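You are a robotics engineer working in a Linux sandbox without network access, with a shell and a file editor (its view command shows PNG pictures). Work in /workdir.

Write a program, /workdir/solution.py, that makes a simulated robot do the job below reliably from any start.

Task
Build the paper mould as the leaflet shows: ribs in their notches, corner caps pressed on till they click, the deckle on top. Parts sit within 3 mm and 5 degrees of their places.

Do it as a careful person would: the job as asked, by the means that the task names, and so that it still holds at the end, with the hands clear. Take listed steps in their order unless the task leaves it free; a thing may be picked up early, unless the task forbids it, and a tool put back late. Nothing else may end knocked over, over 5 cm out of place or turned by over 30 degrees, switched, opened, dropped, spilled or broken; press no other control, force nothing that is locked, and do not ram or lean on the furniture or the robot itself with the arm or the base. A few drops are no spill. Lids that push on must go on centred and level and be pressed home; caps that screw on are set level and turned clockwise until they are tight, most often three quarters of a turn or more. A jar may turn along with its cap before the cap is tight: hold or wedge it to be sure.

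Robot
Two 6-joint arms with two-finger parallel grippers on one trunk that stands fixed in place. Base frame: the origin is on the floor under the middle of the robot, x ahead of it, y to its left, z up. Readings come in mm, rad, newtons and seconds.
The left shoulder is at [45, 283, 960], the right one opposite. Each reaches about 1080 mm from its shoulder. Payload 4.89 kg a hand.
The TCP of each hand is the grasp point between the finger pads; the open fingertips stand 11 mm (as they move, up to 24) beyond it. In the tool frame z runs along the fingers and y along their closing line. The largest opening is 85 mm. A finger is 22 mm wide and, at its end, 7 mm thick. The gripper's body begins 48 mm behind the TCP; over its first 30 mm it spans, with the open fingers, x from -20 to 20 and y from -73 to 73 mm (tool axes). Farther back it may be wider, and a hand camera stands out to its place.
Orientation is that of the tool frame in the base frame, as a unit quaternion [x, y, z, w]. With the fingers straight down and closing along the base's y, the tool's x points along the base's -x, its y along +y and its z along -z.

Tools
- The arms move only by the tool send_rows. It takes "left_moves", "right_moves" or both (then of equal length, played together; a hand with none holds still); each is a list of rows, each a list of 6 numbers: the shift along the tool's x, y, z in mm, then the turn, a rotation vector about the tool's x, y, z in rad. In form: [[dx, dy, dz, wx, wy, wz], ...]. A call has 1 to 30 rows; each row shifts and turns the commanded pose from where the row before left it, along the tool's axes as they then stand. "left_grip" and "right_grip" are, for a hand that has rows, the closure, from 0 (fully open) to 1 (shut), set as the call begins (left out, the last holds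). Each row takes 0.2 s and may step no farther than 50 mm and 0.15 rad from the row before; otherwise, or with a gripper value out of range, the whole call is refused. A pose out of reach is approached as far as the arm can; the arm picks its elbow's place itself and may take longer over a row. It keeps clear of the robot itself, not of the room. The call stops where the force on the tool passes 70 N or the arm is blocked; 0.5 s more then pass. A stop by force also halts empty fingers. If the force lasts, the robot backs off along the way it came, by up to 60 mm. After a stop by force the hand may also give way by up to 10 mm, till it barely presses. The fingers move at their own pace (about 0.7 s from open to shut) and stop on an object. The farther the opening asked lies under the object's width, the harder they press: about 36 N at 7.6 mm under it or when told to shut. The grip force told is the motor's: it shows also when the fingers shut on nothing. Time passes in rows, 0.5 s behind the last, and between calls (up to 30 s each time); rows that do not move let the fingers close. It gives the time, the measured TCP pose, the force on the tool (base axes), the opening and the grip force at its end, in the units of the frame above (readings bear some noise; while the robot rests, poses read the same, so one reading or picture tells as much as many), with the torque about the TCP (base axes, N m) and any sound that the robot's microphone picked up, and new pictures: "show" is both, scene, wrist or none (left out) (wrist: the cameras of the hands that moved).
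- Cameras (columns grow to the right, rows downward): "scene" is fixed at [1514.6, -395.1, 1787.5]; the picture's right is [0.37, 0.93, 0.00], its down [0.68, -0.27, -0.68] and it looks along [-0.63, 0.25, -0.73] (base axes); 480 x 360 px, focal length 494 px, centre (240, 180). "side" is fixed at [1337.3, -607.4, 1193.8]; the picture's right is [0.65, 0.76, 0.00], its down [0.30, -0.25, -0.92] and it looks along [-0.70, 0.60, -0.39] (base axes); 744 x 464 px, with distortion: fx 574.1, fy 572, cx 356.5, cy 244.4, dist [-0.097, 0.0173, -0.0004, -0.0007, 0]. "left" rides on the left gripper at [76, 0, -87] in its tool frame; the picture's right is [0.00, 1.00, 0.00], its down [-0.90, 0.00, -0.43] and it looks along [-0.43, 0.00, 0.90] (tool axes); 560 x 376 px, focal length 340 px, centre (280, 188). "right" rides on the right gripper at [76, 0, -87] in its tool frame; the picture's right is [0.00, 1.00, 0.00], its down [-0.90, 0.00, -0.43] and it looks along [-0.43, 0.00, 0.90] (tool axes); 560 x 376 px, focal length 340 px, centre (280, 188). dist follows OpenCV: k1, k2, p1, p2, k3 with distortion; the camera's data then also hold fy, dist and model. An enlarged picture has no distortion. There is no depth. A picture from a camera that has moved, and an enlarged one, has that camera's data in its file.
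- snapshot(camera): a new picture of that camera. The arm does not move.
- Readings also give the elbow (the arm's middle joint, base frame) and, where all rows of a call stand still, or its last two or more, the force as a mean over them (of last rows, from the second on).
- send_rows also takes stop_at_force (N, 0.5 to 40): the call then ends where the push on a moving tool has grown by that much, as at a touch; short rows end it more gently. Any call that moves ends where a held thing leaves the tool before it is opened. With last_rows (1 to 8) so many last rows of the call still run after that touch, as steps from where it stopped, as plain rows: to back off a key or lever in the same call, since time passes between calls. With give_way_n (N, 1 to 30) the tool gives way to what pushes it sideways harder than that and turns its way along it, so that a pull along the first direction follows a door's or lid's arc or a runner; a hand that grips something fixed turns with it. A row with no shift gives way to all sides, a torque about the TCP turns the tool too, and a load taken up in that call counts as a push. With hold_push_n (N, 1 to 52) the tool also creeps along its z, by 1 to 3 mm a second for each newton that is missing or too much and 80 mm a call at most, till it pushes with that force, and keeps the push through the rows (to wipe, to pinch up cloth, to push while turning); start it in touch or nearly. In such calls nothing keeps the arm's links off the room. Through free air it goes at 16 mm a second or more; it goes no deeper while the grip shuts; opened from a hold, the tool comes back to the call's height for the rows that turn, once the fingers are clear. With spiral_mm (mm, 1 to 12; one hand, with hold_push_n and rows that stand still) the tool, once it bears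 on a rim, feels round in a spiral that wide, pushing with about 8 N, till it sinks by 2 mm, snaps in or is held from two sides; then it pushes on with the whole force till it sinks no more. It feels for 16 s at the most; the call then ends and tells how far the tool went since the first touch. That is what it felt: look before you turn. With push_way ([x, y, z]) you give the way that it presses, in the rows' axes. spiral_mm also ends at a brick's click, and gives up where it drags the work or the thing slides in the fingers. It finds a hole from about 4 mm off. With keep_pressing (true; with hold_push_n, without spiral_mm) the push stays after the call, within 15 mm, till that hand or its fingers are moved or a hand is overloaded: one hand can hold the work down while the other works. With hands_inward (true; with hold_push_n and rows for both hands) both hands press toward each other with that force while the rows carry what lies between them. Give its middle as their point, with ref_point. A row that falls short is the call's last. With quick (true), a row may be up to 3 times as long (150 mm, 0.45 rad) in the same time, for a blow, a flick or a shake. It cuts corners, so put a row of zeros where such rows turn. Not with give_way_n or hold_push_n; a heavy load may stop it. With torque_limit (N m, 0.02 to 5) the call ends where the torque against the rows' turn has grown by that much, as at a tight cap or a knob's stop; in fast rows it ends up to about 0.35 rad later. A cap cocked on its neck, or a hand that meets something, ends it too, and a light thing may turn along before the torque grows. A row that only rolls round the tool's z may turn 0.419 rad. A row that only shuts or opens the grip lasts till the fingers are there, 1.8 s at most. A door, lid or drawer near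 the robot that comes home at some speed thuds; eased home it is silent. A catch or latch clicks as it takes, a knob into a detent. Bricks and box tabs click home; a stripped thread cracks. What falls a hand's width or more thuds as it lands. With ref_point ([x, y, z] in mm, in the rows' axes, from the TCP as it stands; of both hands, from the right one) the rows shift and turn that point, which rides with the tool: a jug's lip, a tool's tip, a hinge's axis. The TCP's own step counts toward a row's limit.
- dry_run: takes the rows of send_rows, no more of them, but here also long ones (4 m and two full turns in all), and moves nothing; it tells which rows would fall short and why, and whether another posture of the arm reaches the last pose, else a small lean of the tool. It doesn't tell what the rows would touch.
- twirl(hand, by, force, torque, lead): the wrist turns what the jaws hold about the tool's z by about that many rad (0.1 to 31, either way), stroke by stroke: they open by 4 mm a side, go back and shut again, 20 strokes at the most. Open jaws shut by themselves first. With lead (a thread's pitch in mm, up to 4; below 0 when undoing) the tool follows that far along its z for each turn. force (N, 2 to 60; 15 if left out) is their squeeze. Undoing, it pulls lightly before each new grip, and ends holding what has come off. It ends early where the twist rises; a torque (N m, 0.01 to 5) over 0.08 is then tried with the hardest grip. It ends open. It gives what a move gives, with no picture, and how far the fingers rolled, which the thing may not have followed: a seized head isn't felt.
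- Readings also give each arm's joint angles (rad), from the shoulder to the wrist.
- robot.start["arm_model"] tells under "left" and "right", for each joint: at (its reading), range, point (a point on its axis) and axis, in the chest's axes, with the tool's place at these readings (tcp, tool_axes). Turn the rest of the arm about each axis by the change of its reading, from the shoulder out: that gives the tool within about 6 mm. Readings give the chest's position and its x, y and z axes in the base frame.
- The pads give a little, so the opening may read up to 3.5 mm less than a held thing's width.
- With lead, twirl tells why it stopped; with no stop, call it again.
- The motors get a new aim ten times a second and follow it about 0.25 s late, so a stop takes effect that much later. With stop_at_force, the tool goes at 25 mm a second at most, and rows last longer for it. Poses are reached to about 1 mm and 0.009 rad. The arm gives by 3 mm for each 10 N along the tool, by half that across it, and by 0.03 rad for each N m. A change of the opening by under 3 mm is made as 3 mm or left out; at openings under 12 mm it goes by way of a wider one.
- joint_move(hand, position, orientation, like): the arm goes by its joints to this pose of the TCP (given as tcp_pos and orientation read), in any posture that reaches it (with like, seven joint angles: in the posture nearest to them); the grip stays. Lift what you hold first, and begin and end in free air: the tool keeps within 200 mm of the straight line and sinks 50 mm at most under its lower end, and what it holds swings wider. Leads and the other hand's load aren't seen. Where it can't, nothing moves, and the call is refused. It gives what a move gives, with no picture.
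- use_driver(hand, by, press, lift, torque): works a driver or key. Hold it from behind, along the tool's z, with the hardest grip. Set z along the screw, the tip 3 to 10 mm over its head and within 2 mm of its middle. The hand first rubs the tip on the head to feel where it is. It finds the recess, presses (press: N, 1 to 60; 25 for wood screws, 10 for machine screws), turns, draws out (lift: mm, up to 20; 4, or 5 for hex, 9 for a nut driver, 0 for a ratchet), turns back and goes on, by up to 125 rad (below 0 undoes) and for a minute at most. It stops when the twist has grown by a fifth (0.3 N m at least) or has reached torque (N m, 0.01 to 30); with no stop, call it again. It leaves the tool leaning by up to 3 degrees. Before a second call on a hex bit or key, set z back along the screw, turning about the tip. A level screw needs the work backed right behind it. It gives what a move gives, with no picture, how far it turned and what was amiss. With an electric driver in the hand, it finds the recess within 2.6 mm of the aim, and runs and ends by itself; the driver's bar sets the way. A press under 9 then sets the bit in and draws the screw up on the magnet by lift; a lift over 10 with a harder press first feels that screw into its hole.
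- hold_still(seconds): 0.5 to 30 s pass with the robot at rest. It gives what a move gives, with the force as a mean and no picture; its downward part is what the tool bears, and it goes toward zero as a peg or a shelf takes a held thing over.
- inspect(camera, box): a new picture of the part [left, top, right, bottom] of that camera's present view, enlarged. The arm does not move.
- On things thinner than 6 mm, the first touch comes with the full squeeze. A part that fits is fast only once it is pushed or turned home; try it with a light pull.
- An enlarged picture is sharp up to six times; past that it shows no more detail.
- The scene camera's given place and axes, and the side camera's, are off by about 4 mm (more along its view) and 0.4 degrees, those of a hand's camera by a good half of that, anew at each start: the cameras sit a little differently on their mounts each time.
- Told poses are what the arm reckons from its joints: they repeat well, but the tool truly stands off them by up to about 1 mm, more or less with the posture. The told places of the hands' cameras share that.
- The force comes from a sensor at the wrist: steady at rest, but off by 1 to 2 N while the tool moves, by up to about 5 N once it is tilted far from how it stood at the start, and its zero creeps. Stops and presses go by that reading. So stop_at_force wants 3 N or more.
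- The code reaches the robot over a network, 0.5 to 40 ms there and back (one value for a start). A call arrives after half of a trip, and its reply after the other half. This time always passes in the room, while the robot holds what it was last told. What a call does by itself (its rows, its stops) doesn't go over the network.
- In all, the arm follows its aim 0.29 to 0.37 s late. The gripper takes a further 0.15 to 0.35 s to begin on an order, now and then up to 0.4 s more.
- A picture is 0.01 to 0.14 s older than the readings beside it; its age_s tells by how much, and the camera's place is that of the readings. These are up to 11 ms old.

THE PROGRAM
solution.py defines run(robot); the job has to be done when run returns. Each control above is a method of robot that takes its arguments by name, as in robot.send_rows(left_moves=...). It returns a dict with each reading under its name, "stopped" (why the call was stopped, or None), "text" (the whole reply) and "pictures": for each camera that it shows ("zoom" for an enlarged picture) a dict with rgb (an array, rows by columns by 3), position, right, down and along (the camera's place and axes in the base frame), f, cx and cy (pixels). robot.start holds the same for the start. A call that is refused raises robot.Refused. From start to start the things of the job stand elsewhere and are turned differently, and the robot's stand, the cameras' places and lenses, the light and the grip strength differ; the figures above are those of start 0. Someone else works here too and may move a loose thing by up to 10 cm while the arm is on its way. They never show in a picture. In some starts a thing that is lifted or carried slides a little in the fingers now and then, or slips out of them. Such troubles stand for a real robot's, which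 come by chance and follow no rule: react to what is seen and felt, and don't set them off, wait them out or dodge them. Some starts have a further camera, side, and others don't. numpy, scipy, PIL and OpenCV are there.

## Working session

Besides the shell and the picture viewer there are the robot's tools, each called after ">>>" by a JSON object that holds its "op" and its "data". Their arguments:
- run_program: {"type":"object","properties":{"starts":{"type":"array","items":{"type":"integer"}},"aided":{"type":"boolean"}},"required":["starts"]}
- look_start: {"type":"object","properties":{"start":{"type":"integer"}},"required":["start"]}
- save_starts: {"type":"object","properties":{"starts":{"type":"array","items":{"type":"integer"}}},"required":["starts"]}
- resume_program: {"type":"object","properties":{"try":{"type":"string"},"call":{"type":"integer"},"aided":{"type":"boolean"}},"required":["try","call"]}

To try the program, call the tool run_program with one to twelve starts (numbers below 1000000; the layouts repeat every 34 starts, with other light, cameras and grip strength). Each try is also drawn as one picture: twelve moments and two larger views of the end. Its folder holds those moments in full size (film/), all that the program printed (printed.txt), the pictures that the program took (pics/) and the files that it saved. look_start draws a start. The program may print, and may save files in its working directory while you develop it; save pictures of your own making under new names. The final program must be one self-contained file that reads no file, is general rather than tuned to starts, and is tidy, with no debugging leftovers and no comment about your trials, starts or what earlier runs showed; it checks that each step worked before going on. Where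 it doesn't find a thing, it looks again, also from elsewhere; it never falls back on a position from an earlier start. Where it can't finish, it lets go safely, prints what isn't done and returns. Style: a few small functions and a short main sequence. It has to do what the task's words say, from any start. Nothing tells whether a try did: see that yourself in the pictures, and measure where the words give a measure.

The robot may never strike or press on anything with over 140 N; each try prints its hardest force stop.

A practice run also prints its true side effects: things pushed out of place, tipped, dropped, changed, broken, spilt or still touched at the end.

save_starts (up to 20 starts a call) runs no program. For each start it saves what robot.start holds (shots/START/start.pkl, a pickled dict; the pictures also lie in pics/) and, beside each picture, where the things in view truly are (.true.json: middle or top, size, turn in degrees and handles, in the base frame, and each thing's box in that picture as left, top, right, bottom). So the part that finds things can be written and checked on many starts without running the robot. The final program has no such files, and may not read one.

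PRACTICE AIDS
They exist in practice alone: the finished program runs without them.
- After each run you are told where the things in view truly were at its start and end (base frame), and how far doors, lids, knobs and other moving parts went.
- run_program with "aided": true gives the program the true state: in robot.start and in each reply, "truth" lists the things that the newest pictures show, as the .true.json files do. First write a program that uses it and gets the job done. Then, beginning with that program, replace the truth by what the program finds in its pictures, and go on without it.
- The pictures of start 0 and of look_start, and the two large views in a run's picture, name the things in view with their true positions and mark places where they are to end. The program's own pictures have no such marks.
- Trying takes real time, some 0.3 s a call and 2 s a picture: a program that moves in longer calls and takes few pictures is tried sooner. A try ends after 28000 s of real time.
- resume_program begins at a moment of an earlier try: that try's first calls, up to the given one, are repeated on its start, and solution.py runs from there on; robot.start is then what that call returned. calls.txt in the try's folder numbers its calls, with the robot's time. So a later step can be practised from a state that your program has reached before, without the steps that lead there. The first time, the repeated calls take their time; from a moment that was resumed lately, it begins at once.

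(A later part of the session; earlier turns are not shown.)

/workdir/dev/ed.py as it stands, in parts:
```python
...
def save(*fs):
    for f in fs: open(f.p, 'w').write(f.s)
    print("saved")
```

>>> {"op": "run_program", "data": {"starts": [201,202,203,204,205,206,207,208,210,211,212,229]}}

```text
start 201: the program ran to its end; ended at 766 s after 583 calls; force stops 0; side effects: none; picture: runs/036_start201/film.png
truly, at the start (base frame, mm): labelled side rail middle [700.0, -99.0, 759.0], turned 0.0 degrees; plain side rail middle [700.0, -205.0, 757.0], turned -180.0 degrees; end rail middle [707.0, -50.0, 753.0], turned 97.0 degrees; end rail middle [424.0, -116.0, 751.0], turned 66.0 degrees; mould rib middle [1048.0, -164.0, 747.0], turned 63.0 degrees; mould rib middle [853.0, -95.0, 747.0], turned -2.0 degrees; mould rib middle [931.0, -192.0, 747.0], turned -3.0 degrees; mould rib middle [754.0, -144.0, 747.0], turned 97.0 degrees; wire screen middle [473.0, 42.0, 757.0], turned -6.0 degrees; deckle frame middle [1002.0, 18.0, 746.0], turned -176.0 degrees; corner cap middle [551.0, -148.0, 748.0], turned 139.0 degrees; corner cap middle [619.0, -163.0, 748.0], turned 164.0 degrees; corner cap middle [552.0, -207.0, 748.0], turned 149.0 degrees; corner cap middle [515.0, -235.0, 748.0], turned -152.0 degrees; mould leaflet middle [702.0, 267.0, 873.0], turned 1.0 degrees
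truly, at the end (base frame, mm): labelled side rail middle [701.0, -99.0, 759.0], turned 0.0 degrees; plain side rail middle [702.0, 40.0, 759.0], turned -180.0 degrees; end rail middle [607.0, -29.0, 753.0], turned 180.0 degrees; end rail middle [795.0, -29.0, 753.0], turned 0.0 degrees; mould rib middle [753.0, -28.0, 757.0], turned 0.0 degrees; mould rib middle [684.0, -31.0, 757.0], turned 0.0 degrees; mould rib middle [719.0, -30.0, 757.0], turned 0.0 degrees; mould rib middle [650.0, -30.0, 757.0], turned 180.0 degrees; wire screen middle [701.0, -30.0, 765.0], turned 0.0 degrees; deckle frame middle [701.0, -30.0, 773.0], turned -180.0 degrees; corner cap middle [608.0, 40.0, 775.0], turned 139.0 degrees; corner cap middle [607.0, -99.0, 775.0], turned 164.0 degrees; corner cap middle [795.0, -99.0, 775.0], turned 149.0 degrees; corner cap middle [796.0, 40.0, 775.0], turned -152.0 degrees
end rail 1: the end rail does not go into its place
The mould is built.

start 202: the program ran to its end; ended at 860 s after 600 calls; force stops 0; side effects: none; picture: runs/036_start202/film.png
truly, at the start (base frame, mm): labelled side rail middle [633.0, -83.0, 759.0], turned -178.0 degrees; plain side rail middle [714.0, -152.0, 757.0], turned -179.0 degrees; end rail middle [471.0, -123.0, 751.0], turned 6.0 degrees; end rail middle [687.0, 6.0, 753.0], turned -65.0 degrees; mould rib middle [1018.0, -133.0, 747.0], turned -7.0 degrees; mould rib middle [854.0, -69.0, 747.0], turned -67.0 degrees; mould rib middle [842.0, -207.0, 747.0], turned -106.0 degrees; mould rib middle [953.0, -121.0, 747.0], turned -13.0 degrees; wire screen middle [451.0, 87.0, 757.0], turned -6.0 degrees; deckle frame middle [937.0, 69.0, 746.0], turned 6.0 degrees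; corner cap middle [311.0, -48.0, 748.0], turned 34.0 degrees; corner cap middle [411.0, -132.0, 748.0], turned -32.0 degrees; corner cap middle [419.0, -96.0, 748.0], turned -177.0 degrees; corner cap middle [345.0, -163.0, 748.0], turned 23.0 degrees; mould leaflet middle [763.0, 332.0, 873.0], turned 5.0 degrees
truly, at the end (base frame, mm): labelled side rail middle [651.0, -49.0, 759.0], turned 0.0 degrees; plain side rail middle [652.0, 89.0, 759.0], turned 180.0 degrees; end rail middle [557.0, 20.0, 753.0], turned 0.0 degrees; end rail middle [745.0, 19.0, 753.0], turned 0.0 degrees; mould rib middle [703.0, 19.0, 757.0], turned 0.0 degrees; mould rib middle [601.0, 20.0, 757.0], turned 0.0 degrees; mould rib middle [635.0, 21.0, 757.0], turned 180.0 degrees; mould rib middle [669.0, 19.0, 757.0], turned 0.0 degrees; wire screen middle [652.0, 20.0, 765.0], turned 0.0 degrees; deckle frame middle [652.0, 20.0, 773.0], turned 0.0 degrees; corner cap middle [746.0, 89.0, 775.0], turned 35.0 degrees; corner cap middle [558.0, 89.0, 775.0], turned -32.0 degrees; corner cap middle [557.0, -49.0, 775.0], turned -176.0 degrees; corner cap middle [745.0, -49.0, 775.0], turned 25.0 degrees
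labelled side rail: the fingers met something on the way to the end rail
labelled side rail: the end rail is not in the fingers
end rail 1: the end rail is not in the fingers
end rail 1: the right arm did not get to [557.  21. 828.]: stopped in row 8 (right hand): the held thing left the tool; the commanded pose is now the measured one
The mould is built.

start 203: the program ran to its end; ended at 705 s after 494 calls; force stops 0; side effects: none; picture: runs/036_start203/film.png
truly, at the start (base frame, mm): labelled side rail middle [649.0, -47.0, 759.0], turned -2.0 degrees; plain side rail middle [618.0, -155.0, 757.0], turned 177.0 degrees; end rail middle [464.0, -120.0, 751.0], turned 1.0 degrees; end rail middle [425.0, -108.0, 751.0], turned 0.0 degrees; mould rib middle [815.0, -116.0, 747.0], turned -176.0 degrees; mould rib middle [849.0, -113.0, 747.0], turned -3.0 degrees; mould rib middle [970.0, -80.0, 747.0], turned 144.0 degrees; mould rib middle [665.0, 58.0, 749.0], turned -122.0 degrees; wire screen middle [438.0, 82.0, 757.0], turned 3.0 degrees; deckle frame middle [918.0, 119.0, 746.0], turned -23.0 degrees; corner cap middle [718.0, -97.0, 748.0], turned -44.0 degrees; corner cap middle [520.0, -106.0, 748.0], turned 9.0 degrees; corner cap middle [382.0, -180.0, 748.0], turned -62.0 degrees; corner cap middle [376.0, -126.0, 748.0], turned 97.0 degrees; mould leaflet middle [558.0, 294.0, 873.0], turned 1.0 degrees
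truly, at the end (base frame, mm): labelled side rail middle [650.0, -50.0, 759.0], turned 0.0 degrees; plain side rail middle [650.0, 89.0, 759.0], turned -180.0 degrees; end rail middle [555.0, 19.0, 753.0], turned 0.0 degrees; end rail middle [744.0, 20.0, 753.0], turned 0.0 degrees; mould rib middle [599.0, 19.0, 757.0], turned -180.0 degrees; mould rib middle [633.0, 18.0, 757.0], turned 0.0 degrees; mould rib middle [701.0, 19.0, 757.0], turned -180.0 degrees; mould rib middle [667.0, 20.0, 757.0], turned -180.0 degrees; wire screen middle [650.0, 20.0, 765.0], turned 0.0 degrees; deckle frame middle [650.0, 20.0, 773.0], turned 0.0 degrees; corner cap middle [556.0, 88.0, 775.0], turned -44.0 degrees; corner cap middle [556.0, -50.0, 775.0], turned 9.0 degrees; corner cap middle [744.0, 89.0, 775.0], turned -61.0 degrees; corner cap middle [744.0, -49.0, 775.0], turned 97.0 degrees; mould leaflet middle [558.0, 294.0, 873.0], turned 1.0 degrees
end rail 2: the end rail is not in the fingers
The mould is built.

start 204: the program ran to its end; ended at 691 s after 483 calls; force stops 0; side effects: none; picture: runs/036_start204/film.png
truly, at the start (base frame, mm): labelled side rail middle [650.0, -49.0, 759.0], turned 0.0 degrees; plain side rail middle [685.0, -174.0, 757.0], turned -178.0 degrees; end rail middle [490.0, -113.0, 751.0], turned 15.0 degrees; end rail middle [426.0, -101.0, 751.0], turned 0.0 degrees; mould rib middle [637.0, -121.0, 747.0], turned 85.0 degrees; mould rib middle [745.0, 102.0, 749.0], turned -162.0 degrees; mould rib middle [883.0, -118.0, 747.0], turned -14.0 degrees; mould rib middle [968.0, -133.0, 747.0], turned -154.0 degrees; wire screen middle [350.0, 85.0, 757.0], turned -5.0 degrees; deckle frame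 middle [912.0, 69.0, 746.0], turned -1.0 degrees; corner cap middle [343.0, -36.0, 748.0], turned 53.0 degrees; corner cap middle [656.0, -4.0, 750.0], turned -149.0 degrees; corner cap middle [383.0, -116.0, 748.0], turned -163.0 degrees; corner cap middle [621.0, 67.0, 750.0], turned -63.0 degrees; mould leaflet middle [694.0, 328.0, 873.0], turned 8.0 degrees
truly, at the end (base frame, mm): labelled side rail middle [651.0, -49.0, 759.0], turned 0.0 degrees; plain side rail middle [652.0, 89.0, 759.0], turned 180.0 degrees; end rail middle [557.0, 20.0, 753.0], turned 0.0 degrees; end rail middle [745.0, 20.0, 753.0], turned 0.0 degrees; mould rib middle [634.0, 19.0, 757.0], turned -180.0 degrees; mould rib middle [601.0, 19.0, 757.0], turned 0.0 degrees; mould rib middle [669.0, 20.0, 757.0], turned 0.0 degrees; mould rib middle [702.0, 21.0, 757.0], turned 180.0 degrees; wire screen middle [651.0, 20.0, 765.0], turned 0.0 degrees; deckle frame middle [651.0, 20.0, 773.0], turned 0.0 degrees; corner cap middle [746.0, 89.0, 775.0], turned 53.0 degrees; corner cap middle [745.0, -49.0, 775.0], turned -149.0 degrees; corner cap middle [557.0, -49.0, 775.0], turned -163.0 degrees; corner cap middle [558.0, 90.0, 775.0], turned -64.0 degrees
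rib 2: the rib is not in the fingers
The mould is built.

start 205: the program ran to its end; ended at 631 s after 461 calls; force stops 0; side effects: none; picture: runs/036_start205/film.png
truly, at the start (base frame, mm): labelled side rail middle [611.0, -94.0, 758.0], turned -3.0 degrees; plain side rail middle [612.0, -145.0, 757.0], turned 179.0 degrees; end rail middle [449.0, -113.0, 751.0], turned -10.0 degrees; end rail middle [350.0, -101.0, 751.0], turned 173.0 degrees; mould rib middle [563.0, 44.0, 749.0], turned -7.0 degrees; mould rib middle [755.0, -114.0, 747.0], turned 0.0 degrees; mould rib middle [845.0, -93.0, 747.0], turned 1.0 degrees; mould rib middle [917.0, -133.0, 747.0], turned 157.0 degrees; wire screen middle [368.0, 120.0, 757.0], turned -4.0 degrees; deckle frame middle [861.0, 78.0, 746.0], turned 180.0 degrees; corner cap middle [286.0, -136.0, 748.0], turned -50.0 degrees; corner cap middle [354.0, -209.0, 748.0], turned 105.0 degrees; corner cap middle [548.0, -198.0, 748.0], turned -4.0 degrees; corner cap middle [400.0, -184.0, 748.0], turned 108.0 degrees; mould leaflet middle [593.0, 346.0, 873.0], turned 2.0 degrees
truly, at the end (base frame, mm): labelled side rail middle [601.0, -49.0, 759.0], turned 0.0 degrees; plain side rail middle [602.0, 89.0, 759.0], turned 180.0 degrees; end rail middle [507.0, 21.0, 753.0], turned -1.0 degrees; end rail middle [695.0, 20.0, 753.0], turned 179.0 degrees; mould rib middle [551.0, 20.0, 757.0], turned 0.0 degrees; mould rib middle [585.0, 19.0, 757.0], turned -1.0 degrees; mould rib middle [619.0, 20.0, 757.0], turned -1.0 degrees; mould rib middle [653.0, 19.0, 757.0], turned 180.0 degrees; wire screen middle [601.0, 21.0, 765.0], turned 0.0 degrees; deckle frame middle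 [601.0, 20.0, 773.0], turned 180.0 degrees; corner cap middle [696.0, 89.0, 775.0], turned -50.0 degrees; corner cap middle [695.0, -49.0, 775.0], turned 105.0 degrees; corner cap middle [507.0, -48.0, 775.0], turned -4.0 degrees; corner cap middle [508.0, 90.0, 775.0], turned 108.0 degrees; mould leaflet middle [593.0, 346.0, 873.0], turned 2.0 degrees
labelled side rail: the right arm did not get to [599. -49. 828.]: stopped in row 4 (right hand): the held thing left the tool; the commanded pose is now the measured one
The mould is built.

start 206: the program ran to its end; ended at 770 s after 531 calls; force stops 0; side effects: none; picture: runs/036_start206/film.png
truly, at the start (base frame, mm): labelled side rail middle [701.0, -79.0, 759.0], turned -158.0 degrees; plain side rail middle [721.0, -181.0, 757.0], turned 169.0 degrees; end rail middle [619.0, 38.0, 753.0], turned -124.0 degrees; end rail middle [397.0, -73.0, 751.0], turned -10.0 degrees; mould rib middle [889.0, -114.0, 747.0], turned 3.0 degrees; mould rib middle [848.0, -131.0, 747.0], turned 0.0 degrees; mould rib middle [1029.0, -114.0, 747.0], turned 1.0 degrees; mould rib middle [950.0, -124.0, 747.0], turned -6.0 degrees; wire screen middle [380.0, 123.0, 757.0], turned -8.0 degrees; deckle frame middle [928.0, 101.0, 746.0], turned -165.0 degrees; corner cap middle [565.0, -157.0, 748.0], turned 177.0 degrees; corner cap middle [298.0, -133.0, 748.0], turned 88.0 degrees; corner cap middle [446.0, -192.0, 748.0], turned -87.0 degrees; corner cap middle [305.0, 2.0, 748.0], turned -43.0 degrees; mould leaflet middle [594.0, 338.0, 873.0], turned 1.0 degrees; wire rest middle [380.0, 123.0, 748.0], turned -8.0 degrees
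truly, at the end (base frame, mm): labelled side rail middle [650.0, -50.0, 759.0], turned 0.0 degrees; plain side rail middle [651.0, 88.0, 759.0], turned 180.0 degrees; end rail middle [744.0, 20.0, 753.0], turned 180.0 degrees; end rail middle [556.0, 20.0, 753.0], turned 0.0 degrees; mould rib middle [633.0, 19.0, 757.0], turned 0.0 degrees; mould rib middle [600.0, 18.0, 757.0], turned 0.0 degrees; mould rib middle [702.0, 19.0, 757.0], turned 0.0 degrees; mould rib middle [667.0, 18.0, 757.0], turned 0.0 degrees; wire screen middle [650.0, 19.0, 765.0], turned 0.0 degrees; deckle frame middle [650.0, 19.0, 773.0], turned 180.0 degrees; corner cap middle [556.0, -50.0, 775.0], turned 177.0 degrees; corner cap middle [745.0, 88.0, 775.0], turned 88.0 degrees; corner cap middle [744.0, -50.0, 775.0], turned -87.0 degrees; corner cap middle [557.0, 88.0, 775.0], turned -43.0 degrees; mould leaflet middle [594.0, 338.0, 873.0], turned 1.0 degrees
end rail 2: the end rail is not in the fingers
end rail 2: the right arm did not get to [622. 163. 801.]: stopped in row 1 (right hand): the held thing left the tool; the commanded pose is now the measured one
rib 2: the right arm did not get to [632.  19. 831.]: stopped in row 4 (right hand): the held thing left the tool; the commanded pose is now the measured one
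The mould is built.

start 207: the program ran to its end; ended at 671 s after 488 calls; force stops 0; side effects: none; picture: runs/036_start207/film.png
truly, at the start (base frame, mm): labelled side rail middle [700.0, -99.0, 759.0], turned 0.0 degrees; plain side rail middle [695.0, -195.0, 757.0], turned -178.0 degrees; end rail middle [532.0, -150.0, 751.0], turned 1.0 degrees; end rail middle [459.0, -158.0, 751.0], turned -9.0 degrees; mould rib middle [754.0, -22.0, 749.0], turned -124.0 degrees; mould rib middle [630.0, 2.0, 749.0], turned -152.0 degrees; mould rib middle [899.0, -217.0, 747.0], turned -118.0 degrees; mould rib middle [1083.0, -202.0, 747.0], turned 141.0 degrees; wire screen middle [412.0, 32.0, 757.0], turned -3.0 degrees; deckle frame middle [1006.0, 47.0, 746.0], turned 19.0 degrees; corner cap middle [570.0, -134.0, 748.0], turned 4.0 degrees; corner cap middle [656.0, -244.0, 748.0], turned -39.0 degrees; corner cap middle [648.0, -155.0, 748.0], turned 22.0 degrees; corner cap middle [356.0, -135.0, 748.0], turned 110.0 degrees; mould leaflet middle [596.0, 260.0, 873.0], turned -7.0 degrees
truly, at the end (base frame, mm): labelled side rail middle [700.0, -99.0, 759.0], turned 0.0 degrees; plain side rail middle [701.0, 39.0, 759.0], turned 180.0 degrees; end rail middle [607.0, -29.0, 753.0], turned -1.0 degrees; end rail middle [795.0, -30.0, 753.0], turned -1.0 degrees; mould rib middle [684.0, -31.0, 757.0], turned 179.0 degrees; mould rib middle [650.0, -31.0, 757.0], turned 0.0 degrees; mould rib middle [718.0, -29.0, 757.0], turned 179.0 degrees; mould rib middle [752.0, -32.0, 757.0], turned 179.0 degrees; wire screen middle [701.0, -30.0, 765.0], turned -1.0 degrees; deckle frame middle [700.0, -30.0, 773.0], turned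 0.0 degrees; corner cap middle [606.0, -99.0, 775.0], turned 4.0 degrees; corner cap middle [794.0, -100.0, 775.0], turned -37.0 degrees; corner cap middle [607.0, 40.0, 775.0], turned 16.0 degrees; corner cap middle [795.0, 38.0, 775.0], turned 102.0 degrees
end rail 1: the right arm did not get to [606. -29. 829.]: stopped in row 5 (right hand): the held thing left the tool; the commanded pose is now the measured one
The mould is built.

start 208: the program ran to its end; ended at 752 s after 528 calls; force stops 0; side effects: none; picture: runs/036_start208/film.png
truly, at the start (base frame, mm): labelled side rail middle [689.0, 56.0, 759.0], turned -136.0 degrees; plain side rail middle [694.0, -254.0, 757.0], turned 1.0 degrees; end rail middle [704.0, -77.0, 753.0], turned -94.0 degrees; end rail middle [626.0, -163.0, 751.0], turned 89.0 degrees; mould rib middle [865.0, -192.0, 747.0], turned 12.0 degrees; mould rib middle [915.0, -192.0, 747.0], turned 5.0 degrees; mould rib middle [949.0, -186.0, 747.0], turned -1.0 degrees; mould rib middle [1053.0, -173.0, 747.0], turned -8.0 degrees; wire screen middle [420.0, 56.0, 757.0], turned 3.0 degrees; deckle frame middle [941.0, 47.0, 746.0], turned -1.0 degrees; corner cap middle [535.0, -89.0, 748.0], turned 52.0 degrees; corner cap middle [475.0, -169.0, 748.0], turned -23.0 degrees; corner cap middle [475.0, -137.0, 748.0], turned 53.0 degrees; mould leaflet middle [681.0, 273.0, 873.0], turned 0.0 degrees
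truly, at the end (base frame, mm): labelled side rail middle [700.0, -98.0, 759.0], turned 1.0 degrees; plain side rail middle [699.0, 40.0, 759.0], turned -179.0 degrees; end rail middle [605.0, -30.0, 753.0], turned 0.0 degrees; end rail middle [793.0, -29.0, 753.0], turned -180.0 degrees; mould rib middle [649.0, -31.0, 757.0], turned 1.0 degrees; mould rib middle [683.0, -30.0, 757.0], turned 1.0 degrees; mould rib middle [717.0, -31.0, 757.0], turned 1.0 degrees; mould rib middle [751.0, -30.0, 757.0], turned 0.0 degrees; wire screen middle [700.0, -29.0, 765.0], turned 1.0 degrees; deckle frame middle [700.0, -29.0, 773.0], turned 0.0 degrees; corner cap middle [606.0, -99.0, 775.0], turned 52.0 degrees; corner cap middle [793.0, 41.0, 775.0], turned 109.0 degrees; corner cap middle [605.0, 39.0, 775.0], turned 52.0 degrees
end rail 1: the end rail is not in the fingers
The mould is built.

start 210: the program ran to its end; ended at 75 s after 49 calls; force stops 0; side effects: none; picture: runs/036_start210/film.png
truly, at the start (base frame, mm): labelled side rail middle [600.0, -49.0, 759.0], turned 0.0 degrees; plain side rail middle [606.0, 104.0, 759.0], turned -1.0 degrees; end rail middle [598.0, -153.0, 751.0], turned 72.0 degrees; end rail middle [382.0, -111.0, 751.0], turned 16.0 degrees; mould rib middle [783.0, -130.0, 747.0], turned -59.0 degrees; mould rib middle [784.0, -203.0, 747.0], turned 82.0 degrees; mould rib middle [944.0, -141.0, 747.0], turned 165.0 degrees; mould rib middle [889.0, -125.0, 747.0], turned 174.0 degrees; wire screen middle [371.0, 86.0, 757.0], turned 4.0 degrees; deckle frame middle [869.0, 62.0, 746.0], turned 8.0 degrees; corner cap middle [521.0, -7.0, 750.0], turned -82.0 degrees; corner cap middle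 [278.0, -106.0, 748.0], turned -161.0 degrees; corner cap middle [242.0, -56.0, 748.0], turned 65.0 degrees; corner cap middle [617.0, -89.0, 748.0], turned 130.0 degrees; mould leaflet middle [585.0, 321.0, 873.0], turned 9.0 degrees
truly, at the end (base frame, mm): labelled side rail middle [600.0, -49.0, 759.0], turned 0.0 degrees; plain side rail middle [606.0, 104.0, 759.0], turned -1.0 degrees; end rail middle [598.0, -153.0, 751.0], turned 72.0 degrees; end rail middle [382.0, -111.0, 751.0], turned 16.0 degrees; mould rib middle [783.0, -130.0, 747.0], turned -59.0 degrees; mould rib middle [784.0, -203.0, 747.0], turned 82.0 degrees; mould rib middle [944.0, -141.0, 747.0], turned 165.0 degrees; mould rib middle [889.0, -125.0, 747.0], turned 174.0 degrees; wire screen middle [371.0, 86.0, 757.0], turned 4.0 degrees; deckle frame middle [869.0, 62.0, 746.0], turned 8.0 degrees; corner cap middle [521.0, -7.0, 750.0], turned -82.0 degrees; corner cap middle [278.0, -106.0, 748.0], turned -161.0 degrees; corner cap middle [242.0, -56.0, 748.0], turned 65.0 degrees; corner cap middle [617.0, -89.0, 748.0], turned 130.0 degrees; mould leaflet middle [585.0, 321.0, 873.0], turned 9.0 degrees
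Stopped: the cameras could not be set on the mat
Not done: labelled side rail, plain side rail, end rail 1, end rail 2, rib 1, rib 2, rib 3, rib 4, screen, cap 1, cap 2, cap 3, cap 4, deckle

start 211: the program ran to its end; ended at 681 s after 485 calls; force stops 0; side effects: none; picture: runs/036_start211/film.png
truly, at the start (base frame, mm): labelled side rail middle [721.0, 69.0, 759.0], turned 90.0 degrees; plain side rail middle [695.0, -91.0, 757.0], turned -179.0 degrees; end rail middle [492.0, -69.0, 751.0], turned 19.0 degrees; end rail middle [378.0, -48.0, 751.0], turned -20.0 degrees; mould rib middle [692.0, -158.0, 747.0], turned -90.0 degrees; mould rib middle [959.0, -68.0, 747.0], turned -180.0 degrees; mould rib middle [922.0, -76.0, 747.0], turned -9.0 degrees; mould rib middle [815.0, -20.0, 747.0], turned -60.0 degrees; wire screen middle [398.0, 158.0, 757.0], turned -5.0 degrees; deckle frame middle [918.0, 137.0, 746.0], turned -166.0 degrees; corner cap middle [374.0, -166.0, 748.0], turned 94.0 degrees; corner cap middle [429.0, -166.0, 748.0], turned 172.0 degrees; corner cap middle [668.0, 109.0, 750.0], turned 175.0 degrees; corner cap middle [310.0, -147.0, 748.0], turned 96.0 degrees; mould leaflet middle [613.0, 394.0, 873.0], turned -2.0 degrees
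truly, at the end (base frame, mm): labelled side rail middle [651.0, 1.0, 759.0], turned 0.0 degrees; plain side rail middle [650.0, 140.0, 759.0], turned -180.0 degrees; end rail middle [556.0, 71.0, 753.0], turned 0.0 degrees; end rail middle [744.0, 71.0, 753.0], turned 0.0 degrees; mould rib middle [633.0, 72.0, 757.0], turned -180.0 degrees; mould rib middle [701.0, 70.0, 757.0], turned -180.0 degrees; mould rib middle [667.0, 70.0, 757.0], turned 0.0 degrees; mould rib middle [599.0, 69.0, 757.0], turned 0.0 degrees; wire screen middle [650.0, 70.0, 765.0], turned 0.0 degrees; deckle frame middle [650.0, 70.0, 773.0], turned -180.0 degrees; corner cap middle [745.0, 2.0, 775.0], turned 86.0 degrees; corner cap middle [557.0, 1.0, 775.0], turned 172.0 degrees; corner cap middle [556.0, 140.0, 775.0], turned 173.0 degrees; corner cap middle [744.0, 140.0, 775.0], turned 95.0 degrees; mould leaflet middle [613.0, 394.0, 873.0], turned -2.0 degrees
The mould is built.

start 212: the program ran to its end; ended at 669 s after 504 calls; force stops 0; side effects: none; picture: runs/036_start212/film.png
truly, at the start (base frame, mm): labelled side rail middle [672.0, -147.0, 758.0], turned 11.0 degrees; plain side rail middle [657.0, -234.0, 757.0], turned 18.0 degrees; end rail middle [426.0, -168.0, 751.0], turned 0.0 degrees; end rail middle [345.0, -164.0, 751.0], turned 16.0 degrees; mould rib middle [555.0, 44.0, 749.0], turned -137.0 degrees; mould rib middle [907.0, -250.0, 747.0], turned 90.0 degrees; mould rib middle [997.0, -139.0, 747.0], turned -175.0 degrees; mould rib middle [905.0, -154.0, 747.0], turned -56.0 degrees; wire screen middle [324.0, 21.0, 757.0], turned 1.0 degrees; deckle frame middle [882.0, 36.0, 746.0], turned -2.0 degrees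; corner cap middle [473.0, -178.0, 748.0], turned -115.0 degrees; corner cap middle [467.0, -104.0, 748.0], turned -134.0 degrees; mould leaflet middle [617.0, 249.0, 873.0], turned -5.0 degrees
truly, at the end (base frame, mm): labelled side rail middle [601.0, -100.0, 759.0], turned 0.0 degrees; plain side rail middle [600.0, 37.0, 759.0], turned 180.0 degrees; end rail middle [506.0, -31.0, 753.0], turned 0.0 degrees; end rail middle [694.0, -31.0, 753.0], turned 0.0 degrees; mould rib middle [549.0, -33.0, 757.0], turned 0.0 degrees; mould rib middle [618.0, -32.0, 757.0], turned -180.0 degrees; mould rib middle [651.0, -33.0, 757.0], turned -180.0 degrees; mould rib middle [583.0, -33.0, 757.0], turned 0.0 degrees; wire screen middle [600.0, -32.0, 765.0], turned 0.0 degrees; deckle frame middle [600.0, -32.0, 773.0], turned 0.0 degrees; corner cap middle [695.0, -100.0, 775.0], turned 131.0 degrees; corner cap middle [507.0, -101.0, 775.0], turned -131.0 degrees
The mould is built.

start 229: the program ran to its end; ended at 818 s after 580 calls; force stops 0; side effects: none; picture: runs/036_start229/film.png
truly, at the start (base frame, mm): labelled side rail middle [574.0, -13.0, 759.0], turned -83.0 degrees; plain side rail middle [709.0, -130.0, 758.0], turned -135.0 degrees; end rail middle [471.0, -104.0, 751.0], turned 2.0 degrees; end rail middle [426.0, -125.0, 751.0], turned -3.0 degrees; mould rib middle [820.0, -119.0, 747.0], turned 1.0 degrees; mould rib middle [890.0, -139.0, 747.0], turned 32.0 degrees; mould rib middle [916.0, 123.0, 747.0], turned -167.0 degrees; mould rib middle [1027.0, -143.0, 747.0], turned 140.0 degrees; wire screen middle [395.0, 83.0, 757.0], turned 6.0 degrees; deckle frame middle [727.0, 85.0, 748.0],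 turned -176.0 degrees; corner cap middle [550.0, -198.0, 748.0], turned 164.0 degrees; corner cap middle [538.0, -160.0, 748.0], turned 116.0 degrees; mould leaflet middle [647.0, 307.0, 873.0], turned -1.0 degrees
truly, at the end (base frame, mm): labelled side rail middle [651.0, -50.0, 759.0], turned 0.0 degrees; plain side rail middle [650.0, 88.0, 759.0], turned -180.0 degrees; end rail middle [556.0, 19.0, 753.0], turned -180.0 degrees; end rail middle [744.0, 19.0, 753.0], turned 0.0 degrees; mould rib middle [599.0, 17.0, 757.0], turned 1.0 degrees; mould rib middle [633.0, 17.0, 757.0], turned 1.0 degrees; mould rib middle [667.0, 20.0, 757.0], turned -180.0 degrees; mould rib middle [701.0, 18.0, 757.0], turned -179.0 degrees; wire screen middle [650.0, 19.0, 765.0], turned 0.0 degrees; deckle frame middle [650.0, 19.0, 773.0], turned -180.0 degrees; corner cap middle [745.0, -50.0, 775.0], turned 163.0 degrees; corner cap middle [556.0, 88.0, 775.0], turned -79.0 degrees; corner cap middle [744.0, 88.0, 775.0], turned 133.0 degrees
plain side rail: the end rail is not in the fingers
The mould is built.
```

```bash
cd /workdir && ls runs/036_start210 runs/036_start210/pics; cat runs/036_start210/calls.txt | cut -c1-160 | head -60; grep -n "could not be set" solution.py
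```

```text
runs/036_start210:
calls.txt
film
film.png
pics
printed.txt
solution.py

runs/036_start210/pics:
000_left.json
000_left.png
000_right.json
000_right.png
000_scene.json
000_scene.png
000_side.json
000_side.png
006_left.json
006_left.png
008_left.json
008_left.png
010_left.json
010_left.png
013_left.json
013_left.png
017_right.json
017_right.png
019_right.json
019_right.png
022_right.json
022_right.png
024_right.json
024_right.png
027_right.json
027_right.png
029_right.json
029_right.png
032_right.json
032_right.png
034_right.json
034_right.png
036_right.json
036_right.png
039_right.json
039_right.png
043_left.json
043_left.png
045_left.json
045_left.png
048_left.json
048_left.png
050_left.json
050_left.png
052_left.json
052_left.png
055_left.json
055_left.png
1 1.1 s send_rows
2 2.3 s send_rows
3 4.3 s send_rows
4 6.3 s send_rows
5 6.4 s snapshot
6 8.2 s send_rows
7 8.3 s snapshot
8 10.5 s send_rows
9 10.6 s snapshot
10 13.6 s send_rows
11 13.6 s snapshot
12 18.7 s send_rows
13 20.9 s send_rows
14 21.0 s snapshot
15 22.8 s send_rows
16 22.9 s snapshot
17 25.1 s send_rows
18 25.2 s snapshot
19 27.0 s send_rows
20 27.0 s snapshot
21 33.0 s send_rows
22 33.0 s snapshot
23 36.5 s send_rows
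24 36.5 s snapshot
25 39.9 s send_rows
26 40.0 s snapshot
27 41.8 s send_rows
28 41.9 s snapshot
29 44.9 s send_rows
30 44.9 s snapshot
31 46.4 s send_rows
32 46.4 s snapshot
33 49.9 s send_rows
34 54.5 s send_rows
35 54.5 s snapshot
36 58.0 s send_rows
37 58.0 s snapshot
38 61.5 s send_rows
39 61.5 s snapshot
40 63.3 s send_rows
41 63.4 s snapshot
42 66.4 s send_rows
43 66.5 s snapshot
44 68.0 s send_rows
45 68.0 s snapshot
46 69.0 s send_rows
47 70.8 s send_rows
48 71.7 s send_rows
49 74.9 s send_rows
974:            raise Trouble("the cameras could not be set on the mat")
```

```bash
cd /workdir && cat src/d_bench.py
```

```text
# ---------------------------------------------------------------- the bench and what lies on it

KIT = ["side rail"] * 2 + ["end rail"] * 2 + ["rib"] * 4 + ["screen"] + ["cap"] * 4 + ["deckle"]
TABLE_HEIGHT, LEAFLET_HEIGHT, LEAFLET_SLOPE = 740.0, 265.0, 1.1
LEAFLET_BOXES = box(-225, 225, 0, 300, -150, 2)[None]
CALIBRATION_VIEWS = [(-1.9, 0, 230), (0, 0, 230), (1.9, 0, 230), (1.57, 0.45, 190), (0, 0.45, 190), (0, -0.1, 160)]


class Bench:
    """The robot and what it knows: mat, leaflet, free ground, loose parts and parts in place."""

    def __init__(self, robot):
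        self.robot, self.table, self.heard = robot, TABLE_HEIGHT, []
        self.arms = [Arm(self, side) for side in ("left", "right")]
        self.mat = self.leaflet = self.plan = self.ground = self.at_hand = None
        self.loose, self.built, self.setbacks, self.dice = [], {}, 0, np.random.default_rng(0)

    @property
    def parts(self):
        return self.loose + list(self.built.values())

    @property
    def site(self):
        """The ground that the frame will cover."""
        return Thing("screen", self.mat.pose)

    @property
    def loose_screen(self):
        return next((part for part in self.loose if part.kind == "screen"), None)

    def nearest_arm(self, point):
        return min(self.arms, key=lambda arm: np.linalg.norm(arm.base - point))

    def send(self, paths, **options):
        """Plays lists of poses on one or both arms; gives the reason if the call was stopped."""
        reply = self.robot.send_rows(**{arm.side + "_moves": arm.rows(p) for arm, p in paths.items()}, **options)
        for arm in self.arms:
            arm.read(reply)
        stopped = reply["stopped"] or ("out of reach" if "out of reach" in reply["text"] else None)
        for arm, poses in paths.items():
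            arm.aim = arm.pose if stopped else poses[-1]
        self.heard.append(str(reply.get("heard")))
        return stopped

    def clicked(self):
        return "snap" in "".join(self.heard)

    def whim(self, count):
        """Random extra costs that grow with the step's setbacks, so that a failed choice is not just repeated."""
        return (self.dice.random(count) + self.dice.random()) * max(0, self.setbacks - 1) * 2

    def leaflet_gap(self, points):
        """Distance to the leaflet; till that is found, to the height of its top."""
        if self.leaflet is None:
            return points[..., 2] - self.table - LEAFLET_HEIGHT
        return box_distance(apply(np.linalg.inv(self.leaflet @ turned(x=LEAFLET_SLOPE)), points), LEAFLET_BOXES)

    def look_at(self, arm, point, distance, towards=UP):
        """A view of the point, in a list that is empty if the arm cannot get one."""
        pose, cost = arm.outlook(point, distance, towards)
        if np.isinf(cost):
            return []
        arm.travel(pose)
        return [arm.view()]

    def sweep(self, xs, ys, distance):
        """Views down on a grid of table points: the first row by the left arm, the last by the right."""
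        views = []
        for arm, y in zip((self.arms[0], self.arms[1]), ys):
            for x in xs:
                views += self.look_at(arm, np.array([x, y, self.table]), distance)
        return views

    def find_workplace(self):
        """Finds the mat and the leaflet from high above; gives the views."""
        for arm in self.arms:
            arm.rise(self.table + 370 - arm.aim[2, 3], 45.0)
        views = []
        for xs, ys in (((330, 560, 790, 1000), (170, -160)), ((440, 670, 900), (300, -30))):
            views += self.sweep(xs, ys, 460)
            for arm in self.arms:
                pixels = np.vstack([view.rgb.reshape(-1, 3)[::7] for view in views if view.arm is arm])
                arm.table_blue = np.median(pixels[warmth(pixels / 150) < np.percentile(warmth(pixels / 150), 12)], 0)
            plan, mat = Plan(views, (680, 100, self.table), (450, 420)), Thing("mat", None)
            green, table = plan.field(is_mat), plan.field(is_table)
            score, x, y, yaw = plan.matches(outline_pattern(mat.shape.solid), mat.radius,
                                            green + 0.3 * plan.field(is_part), 1 - green, 1)[0]
            sheet = plan.matches(leaflet_pattern, 270, plan.field(is_paper), table, 1, 1.2)[0]
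            DEBUG("workplace", score, x, y, yaw, sheet)
            if score > 0.35 and sheet[0] > 0.12:
                mat.pose = lying(x, y, self.table, yaw)
                self.mat, self.leaflet = mat, lying(*sheet[1:3], self.table, sheet[3])
                return views
        raise Trouble("the mat and the leaflet were not found")

    def calibrate_cameras(self, overview):
        """Looks at the mat from several ways, to learn its place and how the cameras truly sit."""
        views = []
        for arm in self.arms[::-1]:
            way = self.mat.place - arm.base
            for yaw, pitch, height in CALIBRATION_VIEWS:
                for back in (0, 60, 120):
                    pose = (lying(*self.mat.place - back * unit(way * [1, 1, 0]), np.arctan2(way[1], way[0]) + yaw)
                            @ shifted(z=height) @ FINGERS_DOWN @ turned(y=pitch))
                    if arm.can_take([pose], 15)[0]:
                        arm.travel(pose)
                        views.append(arm.view())
                        break
        fitting = calibrate([self.mat], views + best_views(self.mat, overview, 4))
        DEBUG("calibration", fitting, self.mat.pose, [step_between(arm.told_mount, arm.mount) for arm in self.arms])
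        if fitting < 0.4:
            raise Trouble("the cameras could not be set on the mat")
        self.mat.pose, self.table = levelled(self.mat.pose), self.mat.place[2]
        return views

    def search_views(self, near):
        """Ever further sets of views: round a point, if one is given, then of the whole table."""
        if near is not None:
            yield [view for x, y in ((-70, -60), (70, -60), (70, 60), (-70, 60))
                   for view in self.look_at(self.nearest_arm(near), np.r_[near[:2] + (x, y), self.table], 280)]
        for xs, ys, distance in (((-260, -20, 220, 400), (90, -150), 400), ((-330, -170, 0, 170, 330), (40, -200), 300),
                                 ((-250, -80, 90, 260), (160, -80), 300)):
            yield self.sweep(self.mat.place[0] + xs, self.mat.place[1] + ys, distance)

    def find_missing_parts(self, views=(), near=None):
        """Looks for the parts whose places are not known, till all are found."""
        seen = []
        for more in itertools.chain([views], self.search_views(near)):
            seen += more
            if seen:
                plan = Plan(seen, (*self.mat.place[:2] + (40, 20), self.table + 8), (500, 340))
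                self.loose += find_parts(self.missing(), plan, seen, self.parts, self.table)
                self.plan = self.plan or plan
            if not self.missing():
                break
        DEBUG("loose", self.loose, self.missing())

    def side_views(self, thing):
        """Slanting views of a thing from both its sides, with enlarged ones of a cap."""
        views = []
        for side in (-1, 1):
            towards = np.cos(0.5) * UP + side * np.sin(0.5) * levelled(thing.pose)[:3, 1]
            sight = thing.place + 8 * UP, 215 + thing.radius / 2, towards
            arm = min(self.arms, key=lambda arm: arm.outlook(*sight)[1] + 0.2 * arm.parked)
            for view in self.look_at(arm, *sight):
                views += [view, arm.view(sight[0], 3.0)] if thing.kind == "cap" else [view]
        return views

    def find_lost_part(self, last):
        """Looks for a part that may have fallen, round where it last was: from above, then from its sides."""
        views, others = next(self.search_views(last.place)), self.parts + [self.mat]
        fitting, part = find_fallen(last, views, others, self.table) if views else (0, None)
        for doubt in (1.0, 0.75):
            if part and fitting <= doubt:
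                views += self.side_views(part)
                fitting, part = find_fallen(part, views, others, self.table)
        DEBUG("lost", fitting, part and part.roll, part and part.pose, views)
        if fitting > 0.5:
            self.loose.append(part)

    def missing(self):
        """The kinds of the parts whose places are not known."""
        kinds = list(KIT)
        for part in self.parts:
            kinds.remove(part.kind)
        return kinds

    def map_ground(self):
        """Notes, for each cell of the plan, how far the bare table reaches round it."""
        bare = self.plan.field(is_table) > 0.5
        for thing in self.parts + [self.mat]:
            off = thing.plan_distance(self.plan.points)
            if thing.kind != "screen":
                bare |= off < 7
        bare = cv2.morphologyEx(np.uint8(bare), cv2.MORPH_CLOSE, np.ones((3, 3), np.uint8))
        self.ground = Plan.CELL * cv2.distanceTransform(np.pad(bare, 1), cv2.DIST_L2, 3)[1:-1, 1:-1]

    def survey(self):
        """Finds the workplace, sets the cameras on it, and finds the parts and the free ground."""
        overview = self.find_workplace()
        self.find_missing_parts(overview + self.calibrate_cameras(overview))
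        self.map_ground()

    def room_at(self, points):
        cells = np.rint((points[..., :2] - self.plan.points[0, 0, :2]) / Plan.CELL).astype(int)
        cells = np.clip(cells, 0, np.array(self.ground.shape[::-1]) - 1)
        return self.ground[cells[..., 1], cells[..., 0]]

    def check_direction(self, rail, view):
        """Makes sure from close by that a side rail's notches open the way that was thought."""
        reverse, others = rail.at(rail.pose @ turned(z=np.pi)), [part for part in self.parts if part is not rail]
        fitting, reverse_fitting = (fit([way], [view], others, LYING_SPREAD) for way in (rail, reverse))
        DEBUG("direction", fitting, reverse_fitting)
        if reverse_fitting > max(fitting + 0.03, 0.6):
            rail.pose = reverse.pose
            raise Trouble("a side rail lies the other way round")

    def label_contrast(self, rail):
        """How much more brass the middle of the rail's outer face looks than the rest of it."""
        label = apply(rail.pose, [[x, -11.8, z] for x in range(-22, 23, 2) for z in range(6, 17, 2)])
        wood = apply(rail.pose, [[s * x, -11.2, z] for s in (-1, 1) for x in range(34, 60, 2) for z in range(6, 17, 2)])
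        arms = sorted(self.arms, key=lambda arm: np.linalg.norm(arm.base - rail.place))
        for lean, arm in itertools.product((0.7, 0.45), arms):
            towards = np.cos(lean) * UP - np.sin(lean) * rail.pose[:3, 1]
            for view in self.look_at(arm, rail.place + 11 * UP, 240, towards):
                search([rail], [view], self.parts, 3.0)
                self.check_direction(rail, view)
                view, shades = arm.view(rail.place + 11 * UP, 2.5), []
                for points in (label, wood):
                    shown = view.shows(points, [part for part in self.parts if part is not rail])
                    if shown.mean() > 0.3 and unit(rail.place - view.camera[:3, 3]) @ rail.pose[:3, 1] > 0.25:
                        red, green, blue = (view.colours(view.project(points[shown]))[:, 0] / arm.table_blue).T
                        shades.append(np.median((green - blue) / (red + green + blue + 0.05)))
                DEBUG("label", shades, view)
                if len(shades) == 2:
                    return shades[0] - shades[1]
        return None

    def labelled_rail(self):
        """The loose side rail that bears the brass label."""
        rails = [part for part in self.loose if part.kind == "side rail"]
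        contrasts = [self.label_contrast(rail) for rail in rails]
        known = [c for c in contrasts if c is not None]
        if not known:
            raise Trouble("the side rails' outer faces could not be seen")
        return rails[int(np.argmax([0.06 if c is None else c for c in contrasts]))]
```

```bash
cd /workdir && python3 - <<'EOF'
from PIL import Image, ImageDraw
import glob
fs=sorted(glob.glob('runs/036_start210/pics/0*_left.png')+glob.glob('runs/036_start210/pics/0*_right.png'))
fs=[f for f in fs if '000_' not in f]
W,H=373,250
im=Image.new('RGB',(W*5,H*4))
for i,f in enumerate(fs[:20]):
    t=Image.open(f).convert('RGB').resize((W,H)); ImageDraw.Draw(t).text((4,4),f.split('/')[-1],fill='red')
    im.paste(t,(W*(i%5),H*(i//5)))
im.save('tmp/m210.png')
EOF
cat src/b_fit.py
```

```text
# ---------------------------------------------------------------- fitting shapes to pictures

def camera_pose(picture):
    pose = shifted(*picture["position"])
    axes = np.column_stack([picture[k] for k in ("right", "down", "along")])
    pose[:3, :3] = Rotation.from_matrix(axes).as_matrix()
    return pose


class View:
    """A picture from a hand's camera, with the tool's pose and opening at that time."""

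    def __init__(self, picture, arm):
        self.arm, self.tool, self.gap = arm, arm.pose, arm.gap
        self.f, self.centre = picture["f"], np.array([picture["cx"], picture["cy"]]) - 0.5
        self.rgb = cv2.GaussianBlur(np.asarray(picture["rgb"], np.float32), (0, 0), 0.8)
        self.size = np.array(self.rgb.shape[1::-1])

    @property
    def camera(self):
        return self.tool @ self.arm.mount

    def project(self, points):
        local = apply(np.linalg.inv(self.camera), points)
        return self.centre + self.f * local[..., :2] / np.maximum(local[..., 2:], 1.0)

    def inside(self, pixels, margin=0.0):
        return np.all((pixels >= margin) & (pixels <= self.size - 1 - margin), axis=-1)

    def hides(self, pose, boxes, points):
        """Which points lie behind these boxes."""
        back = np.linalg.inv(pose)
        eye, ends = apply(back, self.camera[:3, 3]), apply(back, points)
        rays = (ends - eye) * (1 - 0.3 / np.linalg.norm(ends - eye, axis=1, keepdims=True)) + 1e-9
        a, b = (boxes[:, 0] - eye) / rays[:, None], (boxes[:, 1] - eye) / rays[:, None]
        near, far = np.minimum(a, b).max(2), np.maximum(a, b).min(2)
        return ((near < far) & (near < 1) & (far > 0)).any(1)

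    def behind_fingers(self, points, margin=1.0):
        return self.hides(self.tool, finger_boxes(self.gap) + [[-margin], [margin]], points)

    def shows(self, points, things):
        """Which points are in the picture, hidden neither by the fingers nor by these things."""
        shown = self.inside(self.project(points), 4) & ~self.behind_fingers(points)
        for thing in things:
            if shown.any() and np.linalg.norm(points - thing.place, axis=1).min() < thing.radius + 70:
                shown[shown] = ~self.hides(thing.pose, thing.shape.solid + [[-0.9], [0.9]], points[shown])
        return shown

    def colours(self, pixels):
        maps = np.float32(pixels).reshape(len(pixels), -1, 2)
        return cv2.remap(self.rgb, maps[..., 0], maps[..., 1], cv2.INTER_LINEAR, borderMode=cv2.BORDER_REPLICATE)


class Edges:
    """The edge points of a thing that one view shows, and the picture's contrast across them."""

    def __init__(self, thing, view, others=()):
        self.thing, self.view = thing, view
        eye = apply(np.linalg.inv(thing.pose), view.camera[:3, 3])
        edges = thing.shape.outline(eye, view.f / np.linalg.norm(eye) / 4)
        edges = edges[view.shows(apply(thing.pose, edges[:, :3]), [other for other in others if other is not thing])]
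        hidden = view.hides(thing.pose, thing.shape.boxes, apply(thing.pose, edges[:, :3]))
        self.points, self.ways = edges[~hidden, :3], edges[~hidden, 3:]

    def measure(self, reach, pivot=None):
        """Samples the contrast up to reach (mm) either side, and how the edges move with the poses."""
        view, pivot = self.view, self.thing.pose if pivot is None else pivot
        to_camera = np.linalg.inv(view.camera) @ self.thing.pose
        local = apply(to_camera, self.points)
        planes = np.cross(local, self.ways @ to_camera[:3, :3].T)
        planes /= np.linalg.norm(planes[:, :2], axis=1, keepdims=True)
        normals, push = planes[:, :2], planes * view.f / local[:, 2:]
        self.by_mount = -np.c_[push, np.cross(local, push)]
        to_pivot = np.linalg.inv(pivot) @ view.camera
        push = push @ to_pivot[:3, :3].T
        self.by_pose = np.c_[push, np.cross(apply(to_pivot, local), push)]
        self.scale = view.f / np.median(local[:, 2])
        self.reach = max(2.5, reach * self.scale)
        self.offsets = np.arange(-int(self.reach) - 2, int(self.reach) + 3.0)
        line = view.project(apply(self.thing.pose, self.points))[:, None] + self.offsets[:, None] * normals[:, None]
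        along = normals[:, None, ::-1] * [1.3, -1.3]
        colour = sum(view.colours(line + k * along) for k in (-1, 0, 1)) / 3
        slope = np.gradient(colour, axis=1)
        grey = slope.mean(2, keepdims=True)
        change = np.sqrt(grey[..., 0] ** 2 + 1.5 * ((slope - grey) ** 2).sum(2))
        self.contrast = change / (40 + colour.mean((1, 2))[:, None])

    def nearest(self):
        """For each point, the offset (px) of the likeliest edge in the picture and its weight."""
        c = self.contrast
        left, mid, right = c[:, :-2], c[:, 1:-1], c[:, 2:]
        worth = ((mid >= left) & (mid > right)) * mid * np.exp(-1.5 * (self.offsets[1:-1] / self.reach) ** 2)
        at = np.arange(len(c)), worth.argmax(1)
        fraction = (right[at] - left[at]) / np.maximum(4 * mid[at] - 2 * left[at] - 2 * right[at], 1e-6)
        weight = (worth[at] > 0) * mid[at] ** 2 / (mid[at] ** 2 + 0.03 ** 2)
        return self.offsets[1:-1][at[1]] + np.clip(fraction, -1, 1), weight

    def equations(self):
        offset, weight = self.nearest()
        weight = weight / (1 + (offset / max(0.7, 0.4 * self.reach)) ** 2) ** 2
        return offset, weight * min(0.3, 45 / len(weight))

    def score(self, steps, blur):
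        """How much contrast the edges would meet after each of these steps of the pose."""
        c = cv2.dilate(np.float32(self.contrast ** 2 / (self.contrast ** 2 + 0.05 ** 2)),
                       np.ones((1, 2 * int(blur * self.scale) + 1), np.uint8))
        at = np.rint(np.float32(steps) @ np.float32(self.by_pose.T) - self.offsets[0]).astype(np.int32)
        return c[np.arange(len(c)), np.clip(at, 0, len(self.offsets) - 1)].sum(1)


def edges_in(things, views, others):
    found = [Edges(thing, view, others) for thing in things for view in views]
    return [e for e in found if len(e.points) >= 6]


def support(edges):
    """The share of the edge points that have an edge in the picture just where they should."""
    shares = []
    for e in edges:
        e.measure(0.5)
        offset, weight = e.nearest()
        shares.append((weight > 0.2) & (np.abs(offset) < max(0.9, 0.35 * e.scale)))
    return float(np.concatenate(shares).mean()) if shares else 0.0


def move_together(things, pivot, step):
    """Moves the things as one body, by a step in the pivot's axes; gives the moved pivot."""
    moved = pivot @ stepped(step)
    for thing in things:
        thing.pose = moved @ np.linalg.inv(pivot) @ thing.pose
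    return moved


def search(things, views, others, reach, axes=(0, 1, 5), pivot=None):
    """Moves the things as one, by up to reach along or about these axes, to where they fit best."""
    edges, pivot = edges_in(things, views, others), things[0].pose if pivot is None else pivot
    if not edges:
        return
    steps = np.zeros((13 ** len(axes), 6))
    steps[:, axes] = list(itertools.product(np.linspace(-reach, reach, 13), repeat=len(axes)))
    worth = 1 - 0.02 * (steps ** 2).sum(1) / reach ** 2
    steps[:, 3:] /= max(things[0].radius, 40)
    for e in edges:
        e.measure(2 * reach, pivot)
    worth *= sum(e.score(steps, reach / 10) for e in edges)
    move_together(things, pivot, steps[worth.argmax()])


def fit(things, views, others, spread, reaches=(1.5, 1.0, 0.6, 0.4), pivot=None):
    """Refines the pose of things that move as one, known to within spread; gives the support."""
    edges, pivot = edges_in(things, views, others), things[0].pose if pivot is None else pivot
    prior, start = np.diag(1 / np.square(spread)), pivot
    for reach in reaches if edges else ():
        lhs, rhs = prior.copy(), -prior @ step_between(start, pivot)
        for e in edges:
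            e.measure(reach, pivot)
            offset, weight = e.equations()
            lhs += e.by_pose.T * weight @ e.by_pose
            rhs += e.by_pose.T * weight @ offset
        pivot = move_together(things, pivot, np.linalg.solve(lhs, rhs))
    return support(edges)
```

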